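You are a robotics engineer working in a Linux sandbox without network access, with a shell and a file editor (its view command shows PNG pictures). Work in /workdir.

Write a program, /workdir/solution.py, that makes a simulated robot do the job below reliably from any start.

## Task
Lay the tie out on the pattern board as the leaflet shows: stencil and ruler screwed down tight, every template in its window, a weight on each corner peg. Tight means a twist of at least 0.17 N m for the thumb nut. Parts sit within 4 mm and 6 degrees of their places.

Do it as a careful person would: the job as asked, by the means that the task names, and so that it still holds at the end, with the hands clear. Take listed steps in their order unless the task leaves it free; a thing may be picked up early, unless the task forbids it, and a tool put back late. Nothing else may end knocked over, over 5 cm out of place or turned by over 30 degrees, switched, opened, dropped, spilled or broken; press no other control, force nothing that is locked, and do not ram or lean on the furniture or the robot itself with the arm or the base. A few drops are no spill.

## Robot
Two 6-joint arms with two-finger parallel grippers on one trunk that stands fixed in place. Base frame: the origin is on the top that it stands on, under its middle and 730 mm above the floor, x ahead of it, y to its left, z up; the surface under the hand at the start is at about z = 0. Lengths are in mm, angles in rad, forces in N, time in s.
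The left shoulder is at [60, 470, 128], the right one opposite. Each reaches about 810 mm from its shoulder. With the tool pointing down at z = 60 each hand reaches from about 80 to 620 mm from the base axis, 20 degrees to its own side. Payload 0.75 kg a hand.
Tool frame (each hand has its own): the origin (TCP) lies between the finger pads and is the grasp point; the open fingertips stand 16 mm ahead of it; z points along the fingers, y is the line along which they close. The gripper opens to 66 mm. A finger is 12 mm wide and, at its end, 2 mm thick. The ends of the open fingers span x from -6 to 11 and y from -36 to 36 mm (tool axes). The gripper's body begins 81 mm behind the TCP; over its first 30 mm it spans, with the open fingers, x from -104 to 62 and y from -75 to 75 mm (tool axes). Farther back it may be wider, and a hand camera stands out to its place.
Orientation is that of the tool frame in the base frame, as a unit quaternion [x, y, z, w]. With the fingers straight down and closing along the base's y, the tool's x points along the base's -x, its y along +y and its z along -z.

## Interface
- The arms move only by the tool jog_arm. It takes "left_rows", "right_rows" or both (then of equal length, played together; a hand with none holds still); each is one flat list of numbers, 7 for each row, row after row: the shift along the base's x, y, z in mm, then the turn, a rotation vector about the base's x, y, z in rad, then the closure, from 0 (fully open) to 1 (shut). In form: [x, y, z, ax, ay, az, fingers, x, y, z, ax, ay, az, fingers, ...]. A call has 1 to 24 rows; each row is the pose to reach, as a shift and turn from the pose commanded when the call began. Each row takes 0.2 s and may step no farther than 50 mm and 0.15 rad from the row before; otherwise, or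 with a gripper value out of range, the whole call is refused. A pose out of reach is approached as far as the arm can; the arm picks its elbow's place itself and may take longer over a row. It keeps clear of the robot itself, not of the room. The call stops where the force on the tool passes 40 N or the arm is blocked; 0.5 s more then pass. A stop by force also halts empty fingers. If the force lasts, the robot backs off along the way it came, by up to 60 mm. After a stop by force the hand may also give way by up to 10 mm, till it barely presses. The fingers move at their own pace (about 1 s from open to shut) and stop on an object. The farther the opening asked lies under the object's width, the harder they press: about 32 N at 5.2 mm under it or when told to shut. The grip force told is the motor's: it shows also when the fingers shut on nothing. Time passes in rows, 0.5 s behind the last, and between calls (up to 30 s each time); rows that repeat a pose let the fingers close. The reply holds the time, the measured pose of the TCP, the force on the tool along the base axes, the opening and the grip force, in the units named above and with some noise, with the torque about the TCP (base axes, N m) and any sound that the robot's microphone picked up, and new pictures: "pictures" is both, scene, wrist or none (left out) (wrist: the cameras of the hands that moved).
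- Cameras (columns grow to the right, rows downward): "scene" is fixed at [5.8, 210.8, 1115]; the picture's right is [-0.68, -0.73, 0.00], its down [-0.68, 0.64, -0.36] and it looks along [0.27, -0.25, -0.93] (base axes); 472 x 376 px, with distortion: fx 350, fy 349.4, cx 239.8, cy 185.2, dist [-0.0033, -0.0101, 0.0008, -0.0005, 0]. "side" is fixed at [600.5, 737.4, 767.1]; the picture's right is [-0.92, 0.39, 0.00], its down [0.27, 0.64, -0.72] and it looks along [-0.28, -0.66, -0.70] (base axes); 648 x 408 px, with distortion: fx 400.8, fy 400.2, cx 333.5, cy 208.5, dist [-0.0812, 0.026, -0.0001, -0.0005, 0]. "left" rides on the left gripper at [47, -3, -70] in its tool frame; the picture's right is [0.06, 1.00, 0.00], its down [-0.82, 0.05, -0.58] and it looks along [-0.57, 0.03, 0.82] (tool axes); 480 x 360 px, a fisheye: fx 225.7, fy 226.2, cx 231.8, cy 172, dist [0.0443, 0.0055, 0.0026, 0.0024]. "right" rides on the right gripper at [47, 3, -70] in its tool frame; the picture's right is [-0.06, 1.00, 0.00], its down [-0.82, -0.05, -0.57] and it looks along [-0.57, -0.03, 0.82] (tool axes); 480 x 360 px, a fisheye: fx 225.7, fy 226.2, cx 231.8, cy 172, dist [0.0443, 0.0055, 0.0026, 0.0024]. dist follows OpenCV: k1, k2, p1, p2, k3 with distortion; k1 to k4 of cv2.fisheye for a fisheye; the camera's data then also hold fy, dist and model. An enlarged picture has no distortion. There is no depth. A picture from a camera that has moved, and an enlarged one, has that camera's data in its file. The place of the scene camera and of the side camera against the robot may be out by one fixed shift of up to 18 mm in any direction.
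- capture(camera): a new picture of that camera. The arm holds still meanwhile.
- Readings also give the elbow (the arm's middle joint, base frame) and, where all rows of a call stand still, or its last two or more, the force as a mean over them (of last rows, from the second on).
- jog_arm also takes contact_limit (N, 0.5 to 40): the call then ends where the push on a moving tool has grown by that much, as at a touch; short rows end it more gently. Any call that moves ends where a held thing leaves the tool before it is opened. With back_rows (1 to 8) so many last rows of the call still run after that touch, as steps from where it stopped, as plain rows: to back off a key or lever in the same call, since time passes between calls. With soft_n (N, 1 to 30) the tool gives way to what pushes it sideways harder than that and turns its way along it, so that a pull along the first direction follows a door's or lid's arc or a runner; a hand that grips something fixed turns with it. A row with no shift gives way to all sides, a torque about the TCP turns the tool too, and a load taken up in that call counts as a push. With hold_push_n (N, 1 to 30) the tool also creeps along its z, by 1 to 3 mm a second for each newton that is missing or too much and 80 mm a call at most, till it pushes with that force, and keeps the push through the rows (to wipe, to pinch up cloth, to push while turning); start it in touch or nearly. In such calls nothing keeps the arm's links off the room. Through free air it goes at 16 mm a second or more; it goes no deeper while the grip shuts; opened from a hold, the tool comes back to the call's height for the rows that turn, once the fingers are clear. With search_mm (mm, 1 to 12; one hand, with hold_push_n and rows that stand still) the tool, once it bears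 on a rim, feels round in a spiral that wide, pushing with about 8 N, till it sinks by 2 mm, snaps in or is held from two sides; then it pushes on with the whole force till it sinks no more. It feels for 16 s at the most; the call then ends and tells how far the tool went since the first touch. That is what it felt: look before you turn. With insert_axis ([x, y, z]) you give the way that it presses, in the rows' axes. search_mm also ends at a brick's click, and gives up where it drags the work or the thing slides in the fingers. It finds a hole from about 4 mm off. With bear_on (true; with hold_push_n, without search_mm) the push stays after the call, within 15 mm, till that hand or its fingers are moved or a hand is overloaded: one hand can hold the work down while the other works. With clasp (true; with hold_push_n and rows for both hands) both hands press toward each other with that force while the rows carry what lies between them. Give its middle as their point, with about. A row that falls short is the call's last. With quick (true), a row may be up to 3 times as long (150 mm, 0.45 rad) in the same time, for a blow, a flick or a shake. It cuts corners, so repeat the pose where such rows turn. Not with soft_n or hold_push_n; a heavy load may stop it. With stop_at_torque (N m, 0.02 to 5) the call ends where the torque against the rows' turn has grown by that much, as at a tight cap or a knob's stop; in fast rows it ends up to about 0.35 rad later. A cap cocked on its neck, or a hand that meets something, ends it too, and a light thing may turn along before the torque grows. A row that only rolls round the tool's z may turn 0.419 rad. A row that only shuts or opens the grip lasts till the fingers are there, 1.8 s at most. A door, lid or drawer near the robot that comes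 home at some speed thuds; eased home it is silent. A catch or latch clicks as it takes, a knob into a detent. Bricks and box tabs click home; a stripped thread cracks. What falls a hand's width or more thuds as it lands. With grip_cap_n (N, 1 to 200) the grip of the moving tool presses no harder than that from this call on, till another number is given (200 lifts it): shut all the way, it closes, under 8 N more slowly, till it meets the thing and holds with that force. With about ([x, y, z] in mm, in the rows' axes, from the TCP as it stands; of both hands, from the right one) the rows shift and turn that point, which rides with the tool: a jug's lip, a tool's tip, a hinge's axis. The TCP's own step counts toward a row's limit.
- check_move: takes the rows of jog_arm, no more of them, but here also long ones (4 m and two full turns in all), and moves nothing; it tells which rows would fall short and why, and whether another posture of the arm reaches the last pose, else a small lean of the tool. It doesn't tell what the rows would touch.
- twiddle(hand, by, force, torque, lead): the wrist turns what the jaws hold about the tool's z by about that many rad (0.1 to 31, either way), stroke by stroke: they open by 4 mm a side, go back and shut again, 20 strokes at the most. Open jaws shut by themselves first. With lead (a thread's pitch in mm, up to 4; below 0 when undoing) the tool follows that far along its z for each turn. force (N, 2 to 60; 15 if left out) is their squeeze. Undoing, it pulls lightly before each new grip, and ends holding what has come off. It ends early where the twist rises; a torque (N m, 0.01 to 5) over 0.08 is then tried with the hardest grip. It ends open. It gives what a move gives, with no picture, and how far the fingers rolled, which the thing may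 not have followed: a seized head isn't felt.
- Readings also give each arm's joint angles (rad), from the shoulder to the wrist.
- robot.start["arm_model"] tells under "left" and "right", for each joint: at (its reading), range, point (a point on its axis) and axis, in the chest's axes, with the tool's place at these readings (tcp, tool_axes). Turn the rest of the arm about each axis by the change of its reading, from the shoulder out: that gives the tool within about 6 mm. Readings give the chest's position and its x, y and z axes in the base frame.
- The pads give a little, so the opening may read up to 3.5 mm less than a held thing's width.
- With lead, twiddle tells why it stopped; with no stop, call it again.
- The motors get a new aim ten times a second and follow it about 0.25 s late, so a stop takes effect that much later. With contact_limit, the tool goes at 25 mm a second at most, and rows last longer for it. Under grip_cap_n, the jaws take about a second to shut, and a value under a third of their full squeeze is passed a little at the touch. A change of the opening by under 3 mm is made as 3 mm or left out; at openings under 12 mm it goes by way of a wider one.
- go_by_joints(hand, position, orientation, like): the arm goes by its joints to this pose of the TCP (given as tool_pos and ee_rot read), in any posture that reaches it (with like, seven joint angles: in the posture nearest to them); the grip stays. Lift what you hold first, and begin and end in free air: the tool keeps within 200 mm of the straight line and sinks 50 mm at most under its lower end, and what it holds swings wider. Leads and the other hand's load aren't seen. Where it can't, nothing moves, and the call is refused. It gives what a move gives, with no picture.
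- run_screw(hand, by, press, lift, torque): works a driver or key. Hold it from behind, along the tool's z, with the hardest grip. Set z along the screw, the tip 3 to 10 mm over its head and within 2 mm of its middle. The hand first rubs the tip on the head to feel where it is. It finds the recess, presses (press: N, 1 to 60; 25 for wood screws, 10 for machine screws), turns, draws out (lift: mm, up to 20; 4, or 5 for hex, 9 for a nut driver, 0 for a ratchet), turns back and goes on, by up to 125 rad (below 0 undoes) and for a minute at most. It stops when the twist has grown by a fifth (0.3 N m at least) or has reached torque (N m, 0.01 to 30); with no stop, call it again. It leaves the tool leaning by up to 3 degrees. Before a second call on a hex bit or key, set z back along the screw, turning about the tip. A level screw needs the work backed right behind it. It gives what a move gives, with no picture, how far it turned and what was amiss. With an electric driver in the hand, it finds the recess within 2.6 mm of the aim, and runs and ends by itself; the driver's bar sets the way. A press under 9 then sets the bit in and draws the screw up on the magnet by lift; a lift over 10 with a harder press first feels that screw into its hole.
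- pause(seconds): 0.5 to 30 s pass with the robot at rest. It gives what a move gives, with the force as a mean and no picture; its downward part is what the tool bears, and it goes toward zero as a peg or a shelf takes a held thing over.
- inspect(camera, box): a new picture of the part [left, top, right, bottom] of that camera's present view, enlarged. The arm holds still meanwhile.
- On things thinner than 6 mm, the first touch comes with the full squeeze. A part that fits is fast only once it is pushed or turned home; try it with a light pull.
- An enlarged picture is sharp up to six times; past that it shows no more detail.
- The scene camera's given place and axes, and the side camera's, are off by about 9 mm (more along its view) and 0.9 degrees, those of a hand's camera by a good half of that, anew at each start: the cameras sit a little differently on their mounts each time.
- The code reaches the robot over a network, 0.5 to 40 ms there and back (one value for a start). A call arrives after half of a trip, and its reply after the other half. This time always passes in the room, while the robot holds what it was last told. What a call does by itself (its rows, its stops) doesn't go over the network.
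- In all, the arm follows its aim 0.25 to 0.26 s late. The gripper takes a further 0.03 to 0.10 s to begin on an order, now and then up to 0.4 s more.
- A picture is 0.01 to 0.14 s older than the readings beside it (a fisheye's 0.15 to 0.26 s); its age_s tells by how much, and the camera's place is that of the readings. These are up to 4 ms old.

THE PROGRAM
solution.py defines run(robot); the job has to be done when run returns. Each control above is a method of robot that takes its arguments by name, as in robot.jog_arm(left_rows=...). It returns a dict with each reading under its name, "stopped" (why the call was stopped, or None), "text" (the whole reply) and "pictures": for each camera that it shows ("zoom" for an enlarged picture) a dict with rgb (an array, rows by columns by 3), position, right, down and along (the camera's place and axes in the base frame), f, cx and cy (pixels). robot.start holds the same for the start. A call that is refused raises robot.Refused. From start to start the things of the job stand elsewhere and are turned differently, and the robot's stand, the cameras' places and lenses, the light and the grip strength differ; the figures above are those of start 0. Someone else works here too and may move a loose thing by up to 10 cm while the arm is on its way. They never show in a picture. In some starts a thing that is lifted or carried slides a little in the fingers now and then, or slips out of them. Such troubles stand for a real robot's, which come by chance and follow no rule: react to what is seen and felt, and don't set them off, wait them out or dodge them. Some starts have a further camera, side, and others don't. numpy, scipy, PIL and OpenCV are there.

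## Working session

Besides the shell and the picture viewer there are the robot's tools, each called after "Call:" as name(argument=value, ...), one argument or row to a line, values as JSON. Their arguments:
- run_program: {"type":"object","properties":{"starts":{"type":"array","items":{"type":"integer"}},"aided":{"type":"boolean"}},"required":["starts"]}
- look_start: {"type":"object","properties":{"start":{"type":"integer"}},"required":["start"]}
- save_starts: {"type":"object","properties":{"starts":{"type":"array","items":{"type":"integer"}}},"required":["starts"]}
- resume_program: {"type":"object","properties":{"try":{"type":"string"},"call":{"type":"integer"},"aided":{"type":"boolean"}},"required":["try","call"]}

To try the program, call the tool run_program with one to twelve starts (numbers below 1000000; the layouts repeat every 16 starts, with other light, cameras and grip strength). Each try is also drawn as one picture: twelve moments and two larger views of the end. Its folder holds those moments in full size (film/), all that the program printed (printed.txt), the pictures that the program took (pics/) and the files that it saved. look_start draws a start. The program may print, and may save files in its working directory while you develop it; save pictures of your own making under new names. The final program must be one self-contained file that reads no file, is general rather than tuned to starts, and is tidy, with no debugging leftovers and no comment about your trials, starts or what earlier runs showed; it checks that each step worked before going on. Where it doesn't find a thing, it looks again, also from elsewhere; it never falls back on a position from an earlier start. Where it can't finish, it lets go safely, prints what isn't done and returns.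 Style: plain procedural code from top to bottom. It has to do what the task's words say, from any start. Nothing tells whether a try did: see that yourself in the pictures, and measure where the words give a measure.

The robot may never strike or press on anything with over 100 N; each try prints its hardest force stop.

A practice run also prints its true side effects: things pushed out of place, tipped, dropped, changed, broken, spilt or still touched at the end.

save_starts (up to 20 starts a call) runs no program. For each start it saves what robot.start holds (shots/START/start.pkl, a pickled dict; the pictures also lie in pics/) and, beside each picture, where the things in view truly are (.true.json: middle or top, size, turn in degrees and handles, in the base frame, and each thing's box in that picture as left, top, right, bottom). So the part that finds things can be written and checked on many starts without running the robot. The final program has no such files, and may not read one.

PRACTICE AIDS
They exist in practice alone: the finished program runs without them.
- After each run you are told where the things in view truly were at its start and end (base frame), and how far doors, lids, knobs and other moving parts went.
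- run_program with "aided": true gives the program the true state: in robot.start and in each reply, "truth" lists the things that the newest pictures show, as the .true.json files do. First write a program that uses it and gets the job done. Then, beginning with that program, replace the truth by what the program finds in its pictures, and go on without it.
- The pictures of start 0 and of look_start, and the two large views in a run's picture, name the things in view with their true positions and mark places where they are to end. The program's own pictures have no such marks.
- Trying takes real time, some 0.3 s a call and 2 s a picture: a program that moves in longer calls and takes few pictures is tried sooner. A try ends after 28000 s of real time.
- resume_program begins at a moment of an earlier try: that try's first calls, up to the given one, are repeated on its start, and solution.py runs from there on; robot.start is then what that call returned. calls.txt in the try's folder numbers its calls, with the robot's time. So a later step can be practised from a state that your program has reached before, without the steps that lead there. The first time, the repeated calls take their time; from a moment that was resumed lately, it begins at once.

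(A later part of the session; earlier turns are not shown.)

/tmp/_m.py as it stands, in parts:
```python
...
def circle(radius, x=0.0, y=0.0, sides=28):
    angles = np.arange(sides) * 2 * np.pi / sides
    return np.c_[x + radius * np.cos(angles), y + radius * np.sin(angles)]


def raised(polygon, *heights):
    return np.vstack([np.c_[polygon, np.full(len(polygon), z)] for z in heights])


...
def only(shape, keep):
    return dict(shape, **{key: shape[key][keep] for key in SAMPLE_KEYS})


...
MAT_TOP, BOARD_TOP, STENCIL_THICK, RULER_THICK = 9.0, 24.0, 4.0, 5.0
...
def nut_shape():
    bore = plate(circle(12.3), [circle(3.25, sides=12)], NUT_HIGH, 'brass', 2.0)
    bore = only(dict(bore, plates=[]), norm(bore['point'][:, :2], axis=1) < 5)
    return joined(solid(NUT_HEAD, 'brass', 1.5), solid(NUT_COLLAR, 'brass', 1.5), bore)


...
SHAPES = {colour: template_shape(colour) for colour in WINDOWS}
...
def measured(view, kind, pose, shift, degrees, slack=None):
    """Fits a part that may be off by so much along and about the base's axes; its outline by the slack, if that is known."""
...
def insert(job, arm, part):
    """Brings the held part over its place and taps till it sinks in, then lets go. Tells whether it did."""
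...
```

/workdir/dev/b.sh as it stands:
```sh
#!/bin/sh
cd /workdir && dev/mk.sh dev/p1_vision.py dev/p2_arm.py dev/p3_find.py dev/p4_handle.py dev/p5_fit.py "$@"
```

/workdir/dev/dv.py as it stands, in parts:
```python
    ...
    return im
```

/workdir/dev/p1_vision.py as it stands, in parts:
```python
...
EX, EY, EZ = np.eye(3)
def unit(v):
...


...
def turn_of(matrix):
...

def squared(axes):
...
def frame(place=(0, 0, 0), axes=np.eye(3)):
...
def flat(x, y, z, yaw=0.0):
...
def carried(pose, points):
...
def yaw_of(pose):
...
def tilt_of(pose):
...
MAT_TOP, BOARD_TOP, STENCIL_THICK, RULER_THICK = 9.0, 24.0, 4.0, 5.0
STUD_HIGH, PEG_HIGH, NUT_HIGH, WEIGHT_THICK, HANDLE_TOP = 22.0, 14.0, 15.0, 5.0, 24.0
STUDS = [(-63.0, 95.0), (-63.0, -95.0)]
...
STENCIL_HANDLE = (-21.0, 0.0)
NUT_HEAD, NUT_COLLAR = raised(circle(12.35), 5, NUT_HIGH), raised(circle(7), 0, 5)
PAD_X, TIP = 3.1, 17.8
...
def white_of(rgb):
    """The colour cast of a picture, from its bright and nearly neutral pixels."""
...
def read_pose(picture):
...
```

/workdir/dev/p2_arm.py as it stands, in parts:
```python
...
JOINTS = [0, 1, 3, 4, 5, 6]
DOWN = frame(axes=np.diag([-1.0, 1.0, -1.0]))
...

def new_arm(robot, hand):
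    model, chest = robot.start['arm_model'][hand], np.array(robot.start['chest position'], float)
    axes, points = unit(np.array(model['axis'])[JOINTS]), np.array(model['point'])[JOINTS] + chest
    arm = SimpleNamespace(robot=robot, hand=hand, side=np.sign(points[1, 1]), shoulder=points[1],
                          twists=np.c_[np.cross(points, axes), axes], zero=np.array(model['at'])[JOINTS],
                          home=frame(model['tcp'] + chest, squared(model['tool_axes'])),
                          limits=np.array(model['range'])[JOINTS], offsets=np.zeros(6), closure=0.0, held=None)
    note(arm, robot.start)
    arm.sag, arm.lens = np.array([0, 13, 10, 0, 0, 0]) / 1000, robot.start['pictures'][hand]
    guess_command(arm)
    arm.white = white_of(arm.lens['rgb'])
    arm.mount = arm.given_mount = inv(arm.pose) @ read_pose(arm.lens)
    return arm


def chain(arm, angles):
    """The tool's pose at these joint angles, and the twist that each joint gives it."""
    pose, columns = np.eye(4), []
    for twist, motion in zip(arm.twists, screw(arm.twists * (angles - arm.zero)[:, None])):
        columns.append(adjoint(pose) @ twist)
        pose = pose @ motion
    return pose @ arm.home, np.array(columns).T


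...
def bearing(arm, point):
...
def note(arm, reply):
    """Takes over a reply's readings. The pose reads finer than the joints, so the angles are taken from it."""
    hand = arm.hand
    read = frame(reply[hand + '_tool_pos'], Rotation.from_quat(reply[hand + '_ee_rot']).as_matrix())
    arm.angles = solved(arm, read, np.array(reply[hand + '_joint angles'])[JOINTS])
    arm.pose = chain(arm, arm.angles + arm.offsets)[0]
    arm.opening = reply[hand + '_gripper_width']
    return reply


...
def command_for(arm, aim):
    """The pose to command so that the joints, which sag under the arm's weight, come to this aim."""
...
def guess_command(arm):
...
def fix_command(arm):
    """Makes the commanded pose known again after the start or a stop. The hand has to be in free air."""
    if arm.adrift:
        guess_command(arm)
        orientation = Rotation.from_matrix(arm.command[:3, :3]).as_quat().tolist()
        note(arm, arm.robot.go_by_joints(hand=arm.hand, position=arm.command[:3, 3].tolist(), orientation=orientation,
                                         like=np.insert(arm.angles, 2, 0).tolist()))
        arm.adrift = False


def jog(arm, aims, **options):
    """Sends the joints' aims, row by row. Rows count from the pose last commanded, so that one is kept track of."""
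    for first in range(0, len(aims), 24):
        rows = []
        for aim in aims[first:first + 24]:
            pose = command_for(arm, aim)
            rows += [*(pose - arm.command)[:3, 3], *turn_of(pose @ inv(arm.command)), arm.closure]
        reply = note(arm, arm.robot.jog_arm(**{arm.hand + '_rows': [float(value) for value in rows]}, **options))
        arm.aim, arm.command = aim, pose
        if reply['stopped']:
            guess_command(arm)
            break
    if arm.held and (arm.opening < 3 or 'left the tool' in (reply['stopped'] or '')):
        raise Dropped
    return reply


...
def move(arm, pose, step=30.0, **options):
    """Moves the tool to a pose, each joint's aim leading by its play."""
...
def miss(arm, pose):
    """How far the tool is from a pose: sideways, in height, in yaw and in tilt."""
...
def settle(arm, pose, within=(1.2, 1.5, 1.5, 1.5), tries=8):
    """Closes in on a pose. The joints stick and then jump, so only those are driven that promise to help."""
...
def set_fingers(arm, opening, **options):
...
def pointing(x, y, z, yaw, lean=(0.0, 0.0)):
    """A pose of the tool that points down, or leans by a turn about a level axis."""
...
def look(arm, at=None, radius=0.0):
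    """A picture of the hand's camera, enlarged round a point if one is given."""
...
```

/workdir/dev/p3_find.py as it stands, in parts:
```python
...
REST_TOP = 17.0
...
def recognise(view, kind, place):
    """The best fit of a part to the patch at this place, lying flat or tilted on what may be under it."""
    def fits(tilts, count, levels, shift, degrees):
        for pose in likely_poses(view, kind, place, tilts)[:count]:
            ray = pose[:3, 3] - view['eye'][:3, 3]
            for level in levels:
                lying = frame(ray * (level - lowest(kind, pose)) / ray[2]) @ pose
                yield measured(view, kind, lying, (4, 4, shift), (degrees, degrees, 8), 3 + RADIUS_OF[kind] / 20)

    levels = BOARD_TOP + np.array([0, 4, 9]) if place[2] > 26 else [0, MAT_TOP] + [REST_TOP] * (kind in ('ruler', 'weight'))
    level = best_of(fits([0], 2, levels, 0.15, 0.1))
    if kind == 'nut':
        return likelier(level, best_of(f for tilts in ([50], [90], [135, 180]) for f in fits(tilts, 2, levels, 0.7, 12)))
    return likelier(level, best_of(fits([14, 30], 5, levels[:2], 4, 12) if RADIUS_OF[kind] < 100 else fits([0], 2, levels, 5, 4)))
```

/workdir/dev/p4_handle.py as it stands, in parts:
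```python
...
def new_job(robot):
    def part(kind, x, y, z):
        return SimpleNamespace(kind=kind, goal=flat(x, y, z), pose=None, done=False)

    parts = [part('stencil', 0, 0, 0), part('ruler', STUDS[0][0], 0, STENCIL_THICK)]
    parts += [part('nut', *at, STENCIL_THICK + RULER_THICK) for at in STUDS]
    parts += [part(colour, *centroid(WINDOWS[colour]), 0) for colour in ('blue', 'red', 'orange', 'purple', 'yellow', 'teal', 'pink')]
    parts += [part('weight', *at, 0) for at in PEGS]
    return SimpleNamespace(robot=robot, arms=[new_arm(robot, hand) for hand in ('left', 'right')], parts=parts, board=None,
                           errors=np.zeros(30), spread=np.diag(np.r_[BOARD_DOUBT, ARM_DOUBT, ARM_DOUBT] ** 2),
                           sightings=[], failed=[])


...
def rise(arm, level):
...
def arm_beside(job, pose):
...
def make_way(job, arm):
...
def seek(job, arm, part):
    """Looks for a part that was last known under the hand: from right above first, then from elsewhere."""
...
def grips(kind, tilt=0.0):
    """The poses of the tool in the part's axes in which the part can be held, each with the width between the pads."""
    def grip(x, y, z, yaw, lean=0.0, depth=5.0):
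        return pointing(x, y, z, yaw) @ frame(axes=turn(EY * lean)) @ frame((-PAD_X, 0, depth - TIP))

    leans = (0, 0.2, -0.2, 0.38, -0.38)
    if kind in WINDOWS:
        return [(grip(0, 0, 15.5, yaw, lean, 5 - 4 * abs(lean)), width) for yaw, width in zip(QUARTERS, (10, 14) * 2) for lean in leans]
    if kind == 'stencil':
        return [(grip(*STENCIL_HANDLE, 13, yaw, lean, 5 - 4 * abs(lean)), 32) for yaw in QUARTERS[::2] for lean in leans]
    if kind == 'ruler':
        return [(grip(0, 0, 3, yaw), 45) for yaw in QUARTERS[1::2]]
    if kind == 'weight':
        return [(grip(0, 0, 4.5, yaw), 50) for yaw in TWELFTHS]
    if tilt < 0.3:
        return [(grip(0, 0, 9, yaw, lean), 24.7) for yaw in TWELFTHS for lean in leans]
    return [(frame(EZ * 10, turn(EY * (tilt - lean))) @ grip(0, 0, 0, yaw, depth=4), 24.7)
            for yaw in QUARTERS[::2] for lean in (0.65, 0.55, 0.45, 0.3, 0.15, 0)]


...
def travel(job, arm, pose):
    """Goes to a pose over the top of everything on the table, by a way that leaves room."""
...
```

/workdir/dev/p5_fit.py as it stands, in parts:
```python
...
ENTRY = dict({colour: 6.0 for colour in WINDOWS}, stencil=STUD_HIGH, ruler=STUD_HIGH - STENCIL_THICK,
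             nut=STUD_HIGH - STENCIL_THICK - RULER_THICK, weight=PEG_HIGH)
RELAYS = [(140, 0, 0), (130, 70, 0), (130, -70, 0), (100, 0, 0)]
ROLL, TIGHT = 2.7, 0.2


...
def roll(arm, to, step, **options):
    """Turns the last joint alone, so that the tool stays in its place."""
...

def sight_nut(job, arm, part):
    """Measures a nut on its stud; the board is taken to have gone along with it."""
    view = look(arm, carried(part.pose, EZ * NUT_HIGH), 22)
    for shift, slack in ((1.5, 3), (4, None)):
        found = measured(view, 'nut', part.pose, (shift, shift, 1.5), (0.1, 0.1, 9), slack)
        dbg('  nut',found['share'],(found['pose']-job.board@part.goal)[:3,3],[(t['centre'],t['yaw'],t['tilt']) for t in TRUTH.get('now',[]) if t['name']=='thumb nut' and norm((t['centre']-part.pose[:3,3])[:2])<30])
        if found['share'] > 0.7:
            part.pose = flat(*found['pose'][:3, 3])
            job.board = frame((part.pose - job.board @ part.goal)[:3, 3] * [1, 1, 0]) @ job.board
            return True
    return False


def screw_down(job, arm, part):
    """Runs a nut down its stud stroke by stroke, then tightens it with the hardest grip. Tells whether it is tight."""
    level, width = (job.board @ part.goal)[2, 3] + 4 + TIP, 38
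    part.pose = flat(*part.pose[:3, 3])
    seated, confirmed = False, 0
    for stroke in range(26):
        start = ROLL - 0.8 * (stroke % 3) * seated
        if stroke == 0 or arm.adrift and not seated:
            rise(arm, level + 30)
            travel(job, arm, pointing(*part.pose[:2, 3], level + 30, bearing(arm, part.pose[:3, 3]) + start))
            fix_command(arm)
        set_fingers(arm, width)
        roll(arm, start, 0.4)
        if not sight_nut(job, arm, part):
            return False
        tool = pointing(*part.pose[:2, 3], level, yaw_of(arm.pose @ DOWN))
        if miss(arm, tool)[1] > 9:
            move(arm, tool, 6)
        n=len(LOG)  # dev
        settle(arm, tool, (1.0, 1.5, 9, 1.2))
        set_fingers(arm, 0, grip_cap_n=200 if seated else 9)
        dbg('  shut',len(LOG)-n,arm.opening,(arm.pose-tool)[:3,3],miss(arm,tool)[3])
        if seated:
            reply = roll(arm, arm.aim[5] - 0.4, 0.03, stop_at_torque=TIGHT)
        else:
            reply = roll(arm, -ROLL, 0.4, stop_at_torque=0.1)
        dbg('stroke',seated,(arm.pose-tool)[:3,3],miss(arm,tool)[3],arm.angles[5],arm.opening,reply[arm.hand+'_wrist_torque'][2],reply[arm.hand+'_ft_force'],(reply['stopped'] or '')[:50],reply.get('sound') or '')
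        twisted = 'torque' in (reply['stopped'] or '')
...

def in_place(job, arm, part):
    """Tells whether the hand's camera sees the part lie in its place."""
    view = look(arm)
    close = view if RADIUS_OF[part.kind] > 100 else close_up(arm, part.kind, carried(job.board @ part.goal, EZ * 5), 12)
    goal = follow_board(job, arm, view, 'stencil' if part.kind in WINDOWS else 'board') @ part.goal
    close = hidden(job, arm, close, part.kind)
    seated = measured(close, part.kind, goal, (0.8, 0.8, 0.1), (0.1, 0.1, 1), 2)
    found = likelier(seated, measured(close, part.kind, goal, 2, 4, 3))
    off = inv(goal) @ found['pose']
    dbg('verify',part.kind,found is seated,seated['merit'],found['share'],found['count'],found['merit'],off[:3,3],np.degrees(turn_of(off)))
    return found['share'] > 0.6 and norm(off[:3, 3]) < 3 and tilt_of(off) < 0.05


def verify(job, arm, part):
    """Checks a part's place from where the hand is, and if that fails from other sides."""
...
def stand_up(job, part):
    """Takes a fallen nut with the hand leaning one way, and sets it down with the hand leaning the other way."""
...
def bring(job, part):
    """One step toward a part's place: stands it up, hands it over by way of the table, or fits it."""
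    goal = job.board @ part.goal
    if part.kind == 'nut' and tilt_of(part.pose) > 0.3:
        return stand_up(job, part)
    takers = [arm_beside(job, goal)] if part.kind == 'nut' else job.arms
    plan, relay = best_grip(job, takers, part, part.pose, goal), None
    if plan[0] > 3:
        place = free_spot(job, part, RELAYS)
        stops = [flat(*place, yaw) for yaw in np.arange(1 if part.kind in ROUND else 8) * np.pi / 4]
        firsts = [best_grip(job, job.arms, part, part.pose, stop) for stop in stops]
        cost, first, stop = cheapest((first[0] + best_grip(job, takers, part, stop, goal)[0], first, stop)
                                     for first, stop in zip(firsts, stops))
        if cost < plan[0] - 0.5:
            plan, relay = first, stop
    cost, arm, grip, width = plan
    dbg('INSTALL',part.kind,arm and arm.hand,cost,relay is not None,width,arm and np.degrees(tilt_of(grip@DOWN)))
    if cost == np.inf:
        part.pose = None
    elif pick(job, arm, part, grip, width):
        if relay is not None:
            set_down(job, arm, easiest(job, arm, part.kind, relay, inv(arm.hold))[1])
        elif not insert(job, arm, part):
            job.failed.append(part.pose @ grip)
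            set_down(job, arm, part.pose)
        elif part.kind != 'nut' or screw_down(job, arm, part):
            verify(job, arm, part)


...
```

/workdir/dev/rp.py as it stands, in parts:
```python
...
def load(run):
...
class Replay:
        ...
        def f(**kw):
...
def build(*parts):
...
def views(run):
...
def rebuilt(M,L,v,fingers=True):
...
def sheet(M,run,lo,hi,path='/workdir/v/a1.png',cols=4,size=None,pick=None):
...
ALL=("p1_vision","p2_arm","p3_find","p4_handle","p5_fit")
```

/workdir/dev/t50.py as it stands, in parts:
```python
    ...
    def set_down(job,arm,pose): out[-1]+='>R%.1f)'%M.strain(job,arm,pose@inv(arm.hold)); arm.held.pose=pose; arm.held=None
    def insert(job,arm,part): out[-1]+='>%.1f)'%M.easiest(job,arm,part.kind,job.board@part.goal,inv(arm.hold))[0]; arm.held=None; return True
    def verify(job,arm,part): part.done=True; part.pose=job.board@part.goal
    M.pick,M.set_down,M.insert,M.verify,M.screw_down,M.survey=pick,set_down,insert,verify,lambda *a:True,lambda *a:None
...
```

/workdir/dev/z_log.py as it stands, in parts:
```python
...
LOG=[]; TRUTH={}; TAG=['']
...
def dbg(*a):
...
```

```bash
cd /workdir && cat > dev/t51.py <<'E'
import sys; sys.path.insert(0,'/workdir/dev')
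from rp import *
from numpy.linalg import inv,norm
M=build(*ALL)
L=load('023_start0'); print([t for t in L[303]['r']['truth'] if 'nut' in t['name']])
for run,idx in (('023_start0',(184,311,325,347,210,275,292,303)),('023_start7',(224,248,257,413,423,431))):
  L=load(run)
  for v in views(run):
    if v['i'] in idx:
        w=rebuilt(M,L,v); f=max([f for f in v['fits'] if f[0] and f[0][0]=='nut'],key=lambda f:f[4]); P=w['eye']@f[2]; out=[]
        for r in (12.35,12.5):
            M.NUT_HEAD=M.raised(M.circle(r),5,15); s=M.nut_shape(); M.SHAPES['nut']=M.only(s,s['point'][:,2]>14.9)
            g=M.measured(w,'nut',P,(2,2,3),(.1,.1,9),3); out.append((g['pose'][:3,3].round(2),round(g['share'],2),round(g['merit'],2)))
        print(run,v['i'],'eye z %.0f'%w['eye'][2,3],out)
sheet(M,'023_start7',0,0,pick=(90,224,248,257,295,413,423,431))
E
python3 dev/t51.py
```

```text
[{'name': 'thumb nut', 'centre': [333.0, 86.0, 41.0], 'size': [25.0, 25.0, 15.0], 'yaw': -43.0, 'tilt': 0, 'foot_top_z': [34.0, 49.0]}, {'name': 'thumb nut', 'centre': [212.0, 418.0, 17.0], 'size': [25.0, 25.0, 15.0], 'yaw': -103.0, 'tilt': 0, 'foot_top_z': [9.0, 24.0]}]
023_start0 184 eye z 172 [(array([103.64, 352.28,   1.69]), np.float64(1.0), np.float64(0.49)), (array([103.69, 352.16,  -0.14]), np.float64(1.0), np.float64(0.47))]
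023_start0 210 eye z 159 [(array([327.11,  85.02,  40.86]), np.float64(1.0), np.float64(0.56)), (array([326.91,  85.6 ,  39.62]), np.float64(1.0), np.float64(0.52))]
023_start0 275 eye z 129 [(array([326.28,  85.74,  34.45]), np.float64(1.0), np.float64(0.53)), (array([326.91,  85.95,  33.49]), np.float64(1.0), np.float64(0.5))]
023_start0 292 eye z 130 [(array([328.11,  85.55,  34.59]), np.float64(1.0), np.float64(0.56)), (array([328.36,  86.07,  33.66]), np.float64(1.0), np.float64(0.52))]
023_start0 303 eye z 179 [(array([328.04,  86.55,  35.53]), np.float64(0.96), np.float64(0.53)), (array([328.32,  87.08,  34.02]), np.float64(0.95), np.float64(0.51))]
023_start0 311 eye z 170 [(array([209.6 , 420.42,   9.78]), np.float64(1.0), np.float64(0.59)), (array([209.94, 420.51,   8.03]), np.float64(1.0), np.float64(0.54))]
023_start0 325 eye z 168 [(array([210.86, 420.63,  10.01]), np.float64(0.99), np.float64(0.57)), (array([211.23, 420.62,   8.28]), np.float64(0.99), np.float64(0.52))]
023_start0 347 eye z 144 [(array([139.43,  -0.05,   1.2 ]), np.float64(0.98), np.float64(0.43)), (array([139.98,  -0.01,  -0.34]), np.float64(0.98), np.float64(0.4))]
023_start7 224 eye z 147 [(array([121.74, 217.11,   0.22]), np.float64(0.98), np.float64(0.46)), (array([121.94, 216.64,  -1.35]), np.float64(0.98), np.float64(0.43))]
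023_start7 248 eye z 155 [(array([332.05, 130.48,  40.43]), np.float64(0.99), np.float64(0.5)), (array([331.86, 130.99,  39.24]), np.float64(0.99), np.float64(0.47))]
023_start7 257 eye z 125 [(array([331.97, 129.93,  39.77]), np.float64(0.64), np.float64(0.37)), (array([331.79, 130.48,  38.88]), np.float64(0.65), np.float64(0.35))]
023_start7 413 eye z 128 [(array([328.97, 130.57,  34.69]), np.float64(1.0), np.float64(0.56)), (array([329.59, 130.77,  33.77]), np.float64(1.0), np.float64(0.53))]
023_start7 423 eye z 126 [(array([330.28, 129.91,  34.81]), np.float64(0.72), np.float64(0.41)), (array([330.05, 130.57,  33.66]), np.float64(0.74), np.float64(0.38))]
023_start7 431 eye z 174 [(array([329.32, 129.77,  35.07]), np.float64(0.96), np.float64(0.52)), (array([329.24, 130.37,  33.52]), np.float64(0.95), np.float64(0.5))]
```

View /workdir/v/a1.png

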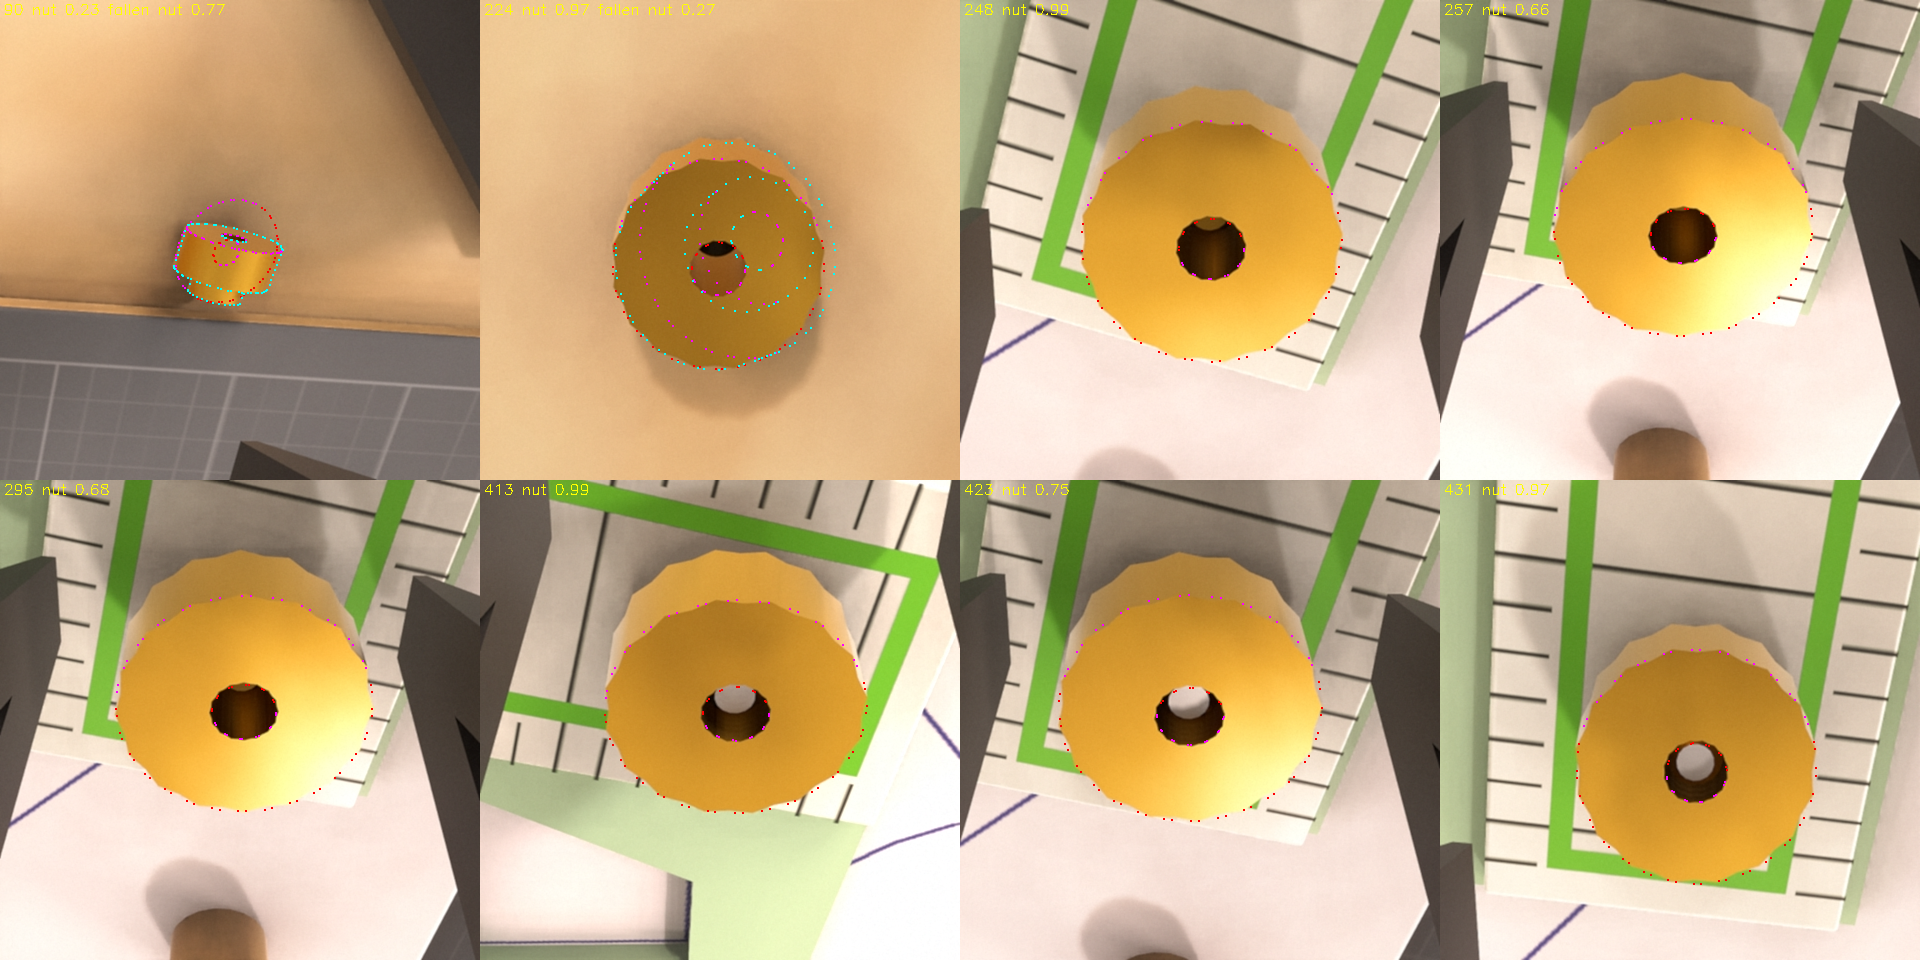

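```bash
cd /workdir && python3 - <<'E'
s=open('dev/p1_vision.py').read()
s=s.replace("raised(circle(12.35), 5, NUT_HIGH)","raised(circle(12.43), 5, NUT_HIGH)")
open('dev/p1_vision.py','w').write(s)
s=open('dev/p2_arm.py').read()
old=s[s.index("def new_arm("):s.index("def chain(")]
new='''def new_arm(robot, hand):
    """An arm's model. The right arm's joints are counted so that they turn as the left arm's do."""
    model, chest = robot.start['arm_model'][hand], np.array(robot.start['chest position'], float)
    points = np.array(model['point'])[JOINTS] + chest
    side = np.sign(points[1, 1])
    signs = np.array([side, 1, 1, side, 1, side])
    axes = unit(np.array(model['axis'])[JOINTS]) * signs[:, None]
    arm = SimpleNamespace(robot=robot, hand=hand, side=side, signs=signs, shoulder=points[1],
                          twists=np.c_[np.cross(points, axes), axes], zero=np.array(model['at'])[JOINTS] * signs,
                          home=frame(model['tcp'] + chest, squared(model['tool_axes'])),
                          limits=np.sort(np.array(model['range'])[JOINTS] * signs[:, None]), offsets=np.zeros(6),
                          sag=np.array([0, 13, 10, 0, 0, 0]) / 1000, closure=0.0, held=None, lens=robot.start['pictures'][hand])
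    note(arm, robot.start)
    guess_command(arm)
    arm.white = white_of(arm.lens['rgb'])
    arm.mount = arm.given_mount = inv(arm.pose) @ read_pose(arm.lens)
    return arm


'''
s=s.replace(old,new)
s=s.replace("np.array(reply[hand + '_joint angles'])[JOINTS])","np.array(reply[hand + '_joint angles'])[JOINTS] * arm.signs)")
s=s.replace("like=np.insert(arm.angles, 2, 0).tolist()","like=np.insert(arm.angles * arm.signs, 2, 0).tolist()")
s=s.replace('''kept track of."""
    for first in range(0, len(aims), 24):
''','''kept track of."""
    pose = command_for(arm, aims[0])
    steps = int(max(norm((pose - arm.command)[:3, 3]) / 45, norm(turn_of(pose @ inv(arm.command))) / 0.14))
    aims = [*np.linspace(arm.aim, aims[0], steps + 2)[1:-1], *aims]
    for first in range(0, len(aims), 24):
''')
s=s.replace("""        if reply['stopped']:
            guess_command(arm)""","""        if reply['stopped'] or 'out of reach' in reply['text']:
            guess_command(arm)""")
open('dev/p2_arm.py','w').write(s)
s=open('dev/p4_handle.py').read()
s=s.replace("part('nut', *at, STENCIL_THICK + RULER_THICK)","part('nut', *at, NUT_SEAT)")
s=s.replace("for lean in (0.65, 0.55, 0.45, 0.3, 0.15, 0)]","for lean in (0.65, 0.55, 0.45, 0.3, 0.15, 0, -0.2, -0.4)]")
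open('dev/p4_handle.py','w').write(s)
s=open('dev/p1_vision.py').read()
s=s.replace("STUD_HIGH, PEG_HIGH, NUT_HIGH, WEIGHT_THICK, HANDLE_TOP = 22.0, 14.0, 15.0, 5.0, 24.0","STUD_HIGH, PEG_HIGH, NUT_HIGH, NUT_SEAT, WEIGHT_THICK, HANDLE_TOP = 22.0, 14.0, 15.0, 9.7, 5.0, 24.0")
open('dev/p1_vision.py','w').write(s)
s=open('dev/p5_fit.py').read()
s=s.replace("nut=STUD_HIGH - STENCIL_THICK - RULER_THICK,","nut=STUD_HIGH - NUT_SEAT,")
s=s.replace("ROLL, TIGHT = 2.7, 0.2\n","ROLL, TIGHT = 2.7, 0.2  # half of a stroke's turn; the least twist to ask for, with a margin\n")
old=s[s.index("def sight_nut("):s.index("def in_place(")]
new='''def sight_nut(job, arm, part):
    """Measures a nut on its stud; the board is taken to have gone along with it. Tells whether it was made out."""
    view = look(arm, carried(part.pose, EZ * NUT_HIGH), 22)
    for shift, slack in ((1.5, 3), (4, None)):
        found = measured(view, 'nut', part.pose, (shift, shift, 1.5), (0.1, 0.1, 9), slack)
        dbg('  nut',found['share'],(found['pose']-job.board@part.goal)[:3,3],[(t['centre'],t['yaw'],t['tilt']) for t in TRUTH.get('now',[]) if t['name']=='thumb nut' and norm((t['centre']-part.pose[:3,3])[:2])<30])
        if found['share'] > 0.5:
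            part.pose = flat(*found['pose'][:3, 3])
            job.board = frame((part.pose - job.board @ part.goal)[:3, 3] * [1, 1, 0]) @ job.board
            return True
    return False


def screw_down(job, arm, part):
    """Runs a nut down its stud stroke by stroke, then tightens it with the hardest grip. Tells whether it is tight."""
    seat = (job.board @ part.goal)[2, 3]
    level, part.pose = seat + 3.5 + TIP, flat(*part.pose[:3, 3])
    seated, hard_strokes, confirmed, unseen = False, 0, 0, 0
    make_way(job, arm)
    for stroke in range(26):
        start = ROLL - 0.8 * ((hard_strokes + unseen) % 4) * (seated or unseen > 0)
        if stroke == 0 or arm.adrift and not seated:
            rise(arm, level + 30)
            travel(job, arm, pointing(*part.pose[:2, 3], level + 30, bearing(arm, part.pose[:3, 3]) + start))
            fix_command(arm)
        if abs(arm.opening - NUT_ROOM) > 3:
            set_fingers(arm, NUT_ROOM)
        roll(arm, start, 0.4)
        unseen = 0 if sight_nut(job, arm, part) else unseen + 1
        if unseen == 3:
            break
        if unseen:
            continue
        tool = pointing(*part.pose[:2, 3], level, yaw_of(arm.pose @ DOWN))
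        if miss(arm, tool)[1] > 9:
            move(arm, tool, 6)
        n=len(LOG)  # dev
        settle(arm, tool, (1.0, 1.5, 9, 1.2))
        set_fingers(arm, 0, grip_cap_n=200 if seated else 14)
        dbg('  shut',len(LOG)-n,arm.opening,(arm.pose-tool)[:3,3],miss(arm,tool)[3])
        if seated:
            reply = roll(arm, arm.aim[5] - 0.4, 0.03, stop_at_torque=max(TIGHT, TIGHT + 0.04 - 0.015 * hard_strokes))
        else:
            reply = roll(arm, -ROLL, 0.4 if part.pose[2, 3] > seat + 1.7 else 0.16, stop_at_torque=0.1)
        dbg('stroke',seated,(arm.pose-tool)[:3,3],miss(arm,tool)[3],arm.angles[5],arm.opening,reply[arm.hand+'_grasp_force'],reply[arm.hand+'_wrist_torque'][2],(reply['stopped'] or '')[:50],reply.get('sound') or '')
        twisted = 'torque' in (reply['stopped'] or '')
        hard_strokes, confirmed = hard_strokes + seated, confirmed + (seated and twisted)
        seated = twisted or seated and (confirmed > 0 or reply[arm.hand + '_wrist_torque'][2] > 0.08)
        set_fingers(arm, NUT_ROOM)
        if confirmed == 2:
            break
    rise(arm, level + 25)
    if unseen:
        seek(job, arm, part)
    return confirmed == 2


'''
s=s.replace(old,new)
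s=s.replace("RELAYS = [","NUT_ROOM = 38.0\nRELAYS = [")
s=s.replace('''    if part.kind == 'nut' and tilt_of(part.pose) > 0.3:
        return stand_up(job, part)
''','''    if part.kind == 'nut' and norm((part.pose - goal)[:2, 3]) < 11 and tilt_of(part.pose) < 0.5:
        arm, part.pose = arm_beside(job, goal), frame((*goal[:2, 3], part.pose[2, 3]))
        if screw_down(job, arm, part):
            verify(job, arm, part)
        return
    if part.kind == 'nut' and tilt_of(part.pose) > 0.3:
        stand_up(job, part)
        return
''')
s=s.replace("elif part.kind != 'nut' or screw_down(job, arm, part):","elif part.kind != 'nut':")
s=s.replace('''"""One step toward a part's place: stands it up, hands it over by way of the table, or fits it."""''','''"""One step toward a part's place: stands it up, hands it over by way of the table, fits it or screws it down."""''')
open('dev/p5_fit.py','w').write(s)
E
python3 /tmp/a.py | tail -14;  (python3 dev/t50.py 0 1 2 3 > /tmp/a.txt 2>&1 & python3 dev/t50.py 8 9 13 14 > /tmp/b.txt 2>&1; wait); cat /tmp/a.txt /tmp/b.txt
```

```text
right [[0.0, 0.0, 1.0], [-0.52, 0.85, 0.0], [0.0, 0.0, 0.0], [-0.52, 0.85, 0.0], [0.85, 0.52, 0.08], [-0.52, 0.85, 0.0], [-0.02, -0.01, -1.0]] [0.55048, 0.0185, 0.0, 1.46939, 0.00017, 1.67307, 0.54821] [[-3.05433, 3.05433], [-1.81514, 1.22173], [0.0, 0.0], [0.03491, 3.10669], [-3.05433, 3.05433], [-1.8326, 2.19911], [-3.05433, 3.05433]]
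-3.0 [-0.95  0.45  1.51  0.    1.19  2.34]
-2.5 [-0.95  0.45  1.51  0.    1.19  2.84]
-2.0 [-0.95  0.45  1.51 -0.    1.19 -2.95]
-1.5 [-0.95  0.45  1.51 -0.    1.19 -2.45]
-1.0 [-0.95  0.45  1.51 -0.    1.19 -1.95]
-0.5 [-0.95  0.45  1.51 -0.    1.19 -1.45]
0.0 [-0.95  0.45  1.5  -0.    1.19 -0.95]
0.5 [-0.95  0.45  1.5  -0.    1.19 -0.45]
1.0 [-0.95  0.45  1.5  -0.    1.19  0.05]
1.5 [-0.95  0.45  1.51  0.    1.19  0.55]
2.0 [-0.95  0.45  1.51  0.    1.19  1.05]
2.5 [-0.95  0.45  1.51  0.    1.19  1.55]
3.0 [-0.95  0.45  1.51  0.    1.19  2.05]
0 ste:l11(0.3>0.5) rul:r0(0.0>0.0) nut:l22(1.9>1.2) nut:l22(1.9>1.2) nut:l22(1.9>1.2) nut:l22(1.9>1.2) nut:l22(1.9>1.2) nut:l22(1.9>1.2) nut:l22(1.9>1.2) nut:l22(1.9>1.2) nut:l22(1.9>1.2) nut:l22(1.9>1.2) FAIL nut nut:l22(1.9>R1.9) nut:r0(0.5>0.0) nut:r0(0.5>0.0) nut:r0(0.5>0.0) nut:r0(0.5>0.0) nut:r0(0.5>0.0) nut:r0(0.5>0.0) nut:r0(0.5>0.0) nut:r0(0.5>0.0) nut:r0(0.5>0.0) FAIL nut blu:r22(1.2>1.4) red:r0(0.0>R0.1) red:l0(0.6>0.0) ora:r0(0.0>0.0) pur:r0(0.0>0.3) yel:r11(1.0>0.8) tea:r0(0.0>R0.1) tea:l0(0.6>0.5) pin:r22(1.5>1.7) wei:l0(0.0>0.0) wei:r0(0.0>0.0) wei:r0(0.0>R0.2) wei:l0(0.4>0.0) wei:r0(0.0>0.0) 8s
1 ste:l11(0.8>0.5) rul:r0(0.0>0.0) nut:l0(0.3>0.0) nut:l0(0.3>0.0) nut:l0(0.3>0.0) nut:l0(0.3>0.0) nut:l0(0.3>0.0) nut:l0(0.3>0.0) nut:l0(0.3>0.0) nut:l0(0.3>0.0) nut:l0(0.3>0.0) nut:l0(0.3>0.0) FAIL nut nut:r11(0.8>0.3) nut:r11(0.8>0.3) nut:r11(0.8>0.3) nut:r11(0.8>0.3) nut:r11(0.8>0.3) nut:r11(0.8>0.3) nut:r11(0.8>0.3) nut:r11(0.8>0.3) nut:r11(0.8>0.3) nut:r11(0.8>0.3) FAIL nut blu:r11(1.6>R0.4) blu:l11(1.0>0.3) red:r0(0.0>R0.5) red:l0(0.5>0.0) ora:r0(0.0>0.0) pur:r0(0.0>0.3) yel:r11(0.6>0.8) tea:r0(0.0>R0.5) tea:l0(0.5>0.5) pin:r22(1.2>1.7) wei:l0(0.0>0.0) wei:r0(0.0>0.0) wei:r0(0.0>R0.5) wei:l0(0.5>0.0) wei:r0(0.0>0.0)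 9s
2 ste:l11(0.3>0.5) rul:r0(0.0>0.0) nut:l11(0.6>0.3) nut:l11(0.6>0.3) nut:l11(0.6>0.3) nut:l11(0.6>0.3) nut:l11(0.6>0.3) nut:l11(0.6>0.3) nut:l11(0.6>0.3) nut:l11(0.6>0.3) nut:l11(0.6>0.3) nut:l11(0.6>0.3) FAIL nut nut:l11(0.6>R0.4) nut:r0(0.5>0.0) nut:r0(0.5>0.0) nut:r0(0.5>0.0) nut:r0(0.5>0.0) nut:r0(0.5>0.0) nut:r0(0.5>0.0) nut:r0(0.5>0.0) nut:r0(0.5>0.0) nut:r0(0.5>0.0) FAIL nut blu:r22(1.5>1.4) red:r0(0.0>R0.1) red:l0(0.6>0.0) ora:r0(0.0>0.0) pur:r0(0.0>0.3) yel:r11(1.2>0.5) tea:r0(0.0>R0.1) tea:l0(0.6>0.5) pin:r22(1.2>1.7) wei:l0(0.0>0.0) wei:r0(0.0>0.0) wei:r0(0.0>R0.2) wei:l0(0.4>0.0) wei:r0(0.0>0.0) 8s
3 ste:l11(0.8>1.0) rul:r0(0.0>0.0) nut:l0(0.0>0.0) nut:l0(0.0>0.0) nut:l0(0.0>0.0) nut:l0(0.0>0.0) nut:l0(0.0>0.0) nut:l0(0.0>0.0) nut:l0(0.0>0.0) nut:l0(0.0>0.0) nut:l0(0.0>0.0) nut:l0(0.0>0.0) FAIL nut nut:r22(1.6>1.2) nut:r22(1.6>1.2) nut:r22(1.6>1.2) nut:r22(1.6>1.2) nut:r22(1.6>1.2) nut:r22(1.6>1.2) nut:r22(1.6>1.2) nut:r22(1.6>1.2) nut:r22(1.6>1.2) nut:r22(1.6>1.2) FAIL nut blu:r11(0.3>1.3) red:r0(0.0>R0.5) red:l0(0.5>0.0) ora:r0(0.0>0.0) pur:r0(0.0>0.0) yel:r11(0.9>0.4) tea:r0(0.0>R0.5) tea:l11(1.0>0.3) pin:r22(1.5>1.3) wei:l0(0.0>0.0) wei:r0(0.0>0.0) wei:r0(0.0>R0.5) wei:l0(0.5>0.0) wei:r0(0.1>0.0) 7s
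8 ste:l11(0.8>0.6) rul:r0(0.0>0.0) nut:l0(0.0>0.0) nut:l0(0.0>0.0) nut:l0(0.0>0.0) nut:l0(0.0>0.0) nut:l0(0.0>0.0) nut:l0(0.0>0.0) nut:l0(0.0>0.0) nut:l0(0.0>0.0) nut:l0(0.0>0.0) nut:l0(0.0>0.0) FAIL nut nut:r11(0.6>0.3) nut:r11(0.6>0.3) nut:r11(0.6>0.3) nut:r11(0.6>0.3) nut:r11(0.6>0.3) nut:r11(0.6>0.3) nut:r11(0.6>0.3) nut:r11(0.6>0.3) nut:r11(0.6>0.3) nut:r11(0.6>0.3) FAIL nut blu:r22(1.3>1.6) red:r0(0.0>R0.5) red:l0(0.5>0.0) ora:r0(0.0>0.0) pur:r0(0.0>0.5) yel:r11(0.6>0.7) tea:r0(0.0>R0.5) tea:l11(1.0>0.3) pin:r22(1.7>1.9) wei:l0(0.0>0.0) wei:r0(0.0>0.0) wei:r0(0.0>R0.5) wei:l0(0.5>0.0) wei:r0(0.0>0.0) 7s
9 ste:l0(0.0>0.9) rul:l0(0.0>0.0) nut:l11(0.3>0.3) nut:l11(0.3>0.3) nut:l11(0.3>0.3) nut:l11(0.3>0.3) nut:l11(0.3>0.3) nut:l11(0.3>0.3) nut:l11(0.3>0.3) nut:l11(0.3>0.3) nut:l11(0.3>0.3) nut:l11(0.3>0.3) FAIL nut nut:l11(0.3>R0.4) nut:r0(0.5>0.0) nut:r0(0.5>0.0) nut:r0(0.5>0.0) nut:r0(0.5>0.0) nut:r0(0.5>0.0) nut:r0(0.5>0.0) nut:r0(0.5>0.0) nut:r0(0.5>0.0) nut:r0(0.5>0.0) FAIL nut blu:r22(1.3>2.3) red:r0(0.1>R0.1) red:l0(0.6>0.0) ora:r0(0.4>0.0) pur:r11(0.3>0.3) yel:r11(0.4>1.4) tea:r0(0.0>R0.1) tea:l0(0.6>0.1) pin:r0(0.0>R0.1) pin:l0(0.6>0.0) wei:l0(0.0>0.0) wei:r0(0.0>0.0) wei:r0(0.0>R0.2) wei:l0(0.4>0.0) wei:r0(0.0>0.0) 10s
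13 ste:l11(0.3>0.9) rul:r0(0.0>0.0) nut:l0(0.0>0.0) nut:l0(0.0>0.0) nut:l0(0.0>0.0) nut:l0(0.0>0.0) nut:l0(0.0>0.0) nut:l0(0.0>0.0) nut:l0(0.0>0.0) nut:l0(0.0>0.0) nut:l0(0.0>0.0) nut:l0(0.0>0.0) FAIL nut nut:r11(0.9>0.3) nut:r11(0.9>0.3) nut:r11(0.9>0.3) nut:r11(0.9>0.3) nut:r11(0.9>0.3) nut:r11(0.9>0.3) nut:r11(0.9>0.3) nut:r11(0.9>0.3) nut:r11(0.9>0.3) nut:r11(0.9>0.3) FAIL nut blu:r0(0.1>R0.5) blu:l11(1.0>0.3) red:r0(0.0>R0.5) red:l0(0.5>0.0) ora:r0(0.4>0.0) pur:r0(0.0>0.4) yel:r11(0.7>0.6) tea:r0(0.0>R0.5) tea:l0(0.5>0.4) pin:r22(1.4>1.9) wei:l0(0.0>0.0) wei:r0(0.0>0.0) wei:r0(0.0>R0.5) wei:l0(0.5>0.0) wei:r0(0.0>0.0) 9s
14 ste:l0(0.4>0.1) rul:l0(0.0>0.0) nut:l0(0.7>0.0) nut:l0(0.7>0.0) nut:l0(0.7>0.0) nut:l0(0.7>0.0) nut:l0(0.7>0.0) nut:l0(0.7>0.0) nut:l0(0.7>0.0) nut:l0(0.7>0.0) nut:l0(0.7>0.0) nut:l0(0.7>0.0) FAIL nut nut:r11(1.8>0.3) nut:r11(1.8>0.3) nut:r11(1.8>0.3) nut:r11(1.8>0.3) nut:r11(1.8>0.3) nut:r11(1.8>0.3) nut:r11(1.8>0.3) nut:r11(1.8>0.3) nut:r11(1.8>0.3) nut:r11(1.8>0.3) FAIL nut blu:r0(0.0>R0.5) blu:l0(0.5>0.0) red:r0(0.0>R0.5) red:l0(0.7>0.0) ora:r0(0.0>0.1) pur:r11(0.3>0.4) yel:r11(0.6>1.7) tea:r0(0.0>R0.5) tea:l0(0.7>0.0) pin:r0(0.0>R0.5) pin:l0(0.5>0.0) wei:l0(0.0>0.0) wei:r0(0.0>0.0) wei:r0(0.0>R0.5) wei:l0(0.5>0.0) wei:r0(0.0>0.0) 9s
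```

```bash
cd /workdir && python3 - <<'E'
s=open('dev/p3_find.py').read()
s=s.replace("""    levels = BOARD_TOP + np.array([0, 4, 9]) if place[2] > 26 else [0, MAT_TOP] + [REST_TOP] * (kind in ('ruler', 'weight'))
""","""    levels = [0, MAT_TOP] + [REST_TOP] * (kind in ('ruler', 'weight'))
    if place[2] > 26:
        levels = BOARD_TOP + np.array([0, 4, 9] + [13, 17] * (kind == 'nut'))
""")
open('dev/p3_find.py','w').write(s)
s=open('dev/t50.py').read()
s=s.replace("arm.held=None; return True\n    def verify","arm.held=None; part.pose=job.board@part.goal; return True\n    def verify")
open('dev/t50.py','w').write(s)
E
dev/b.sh dev/p6_run.py
```

```text
(no output)
```

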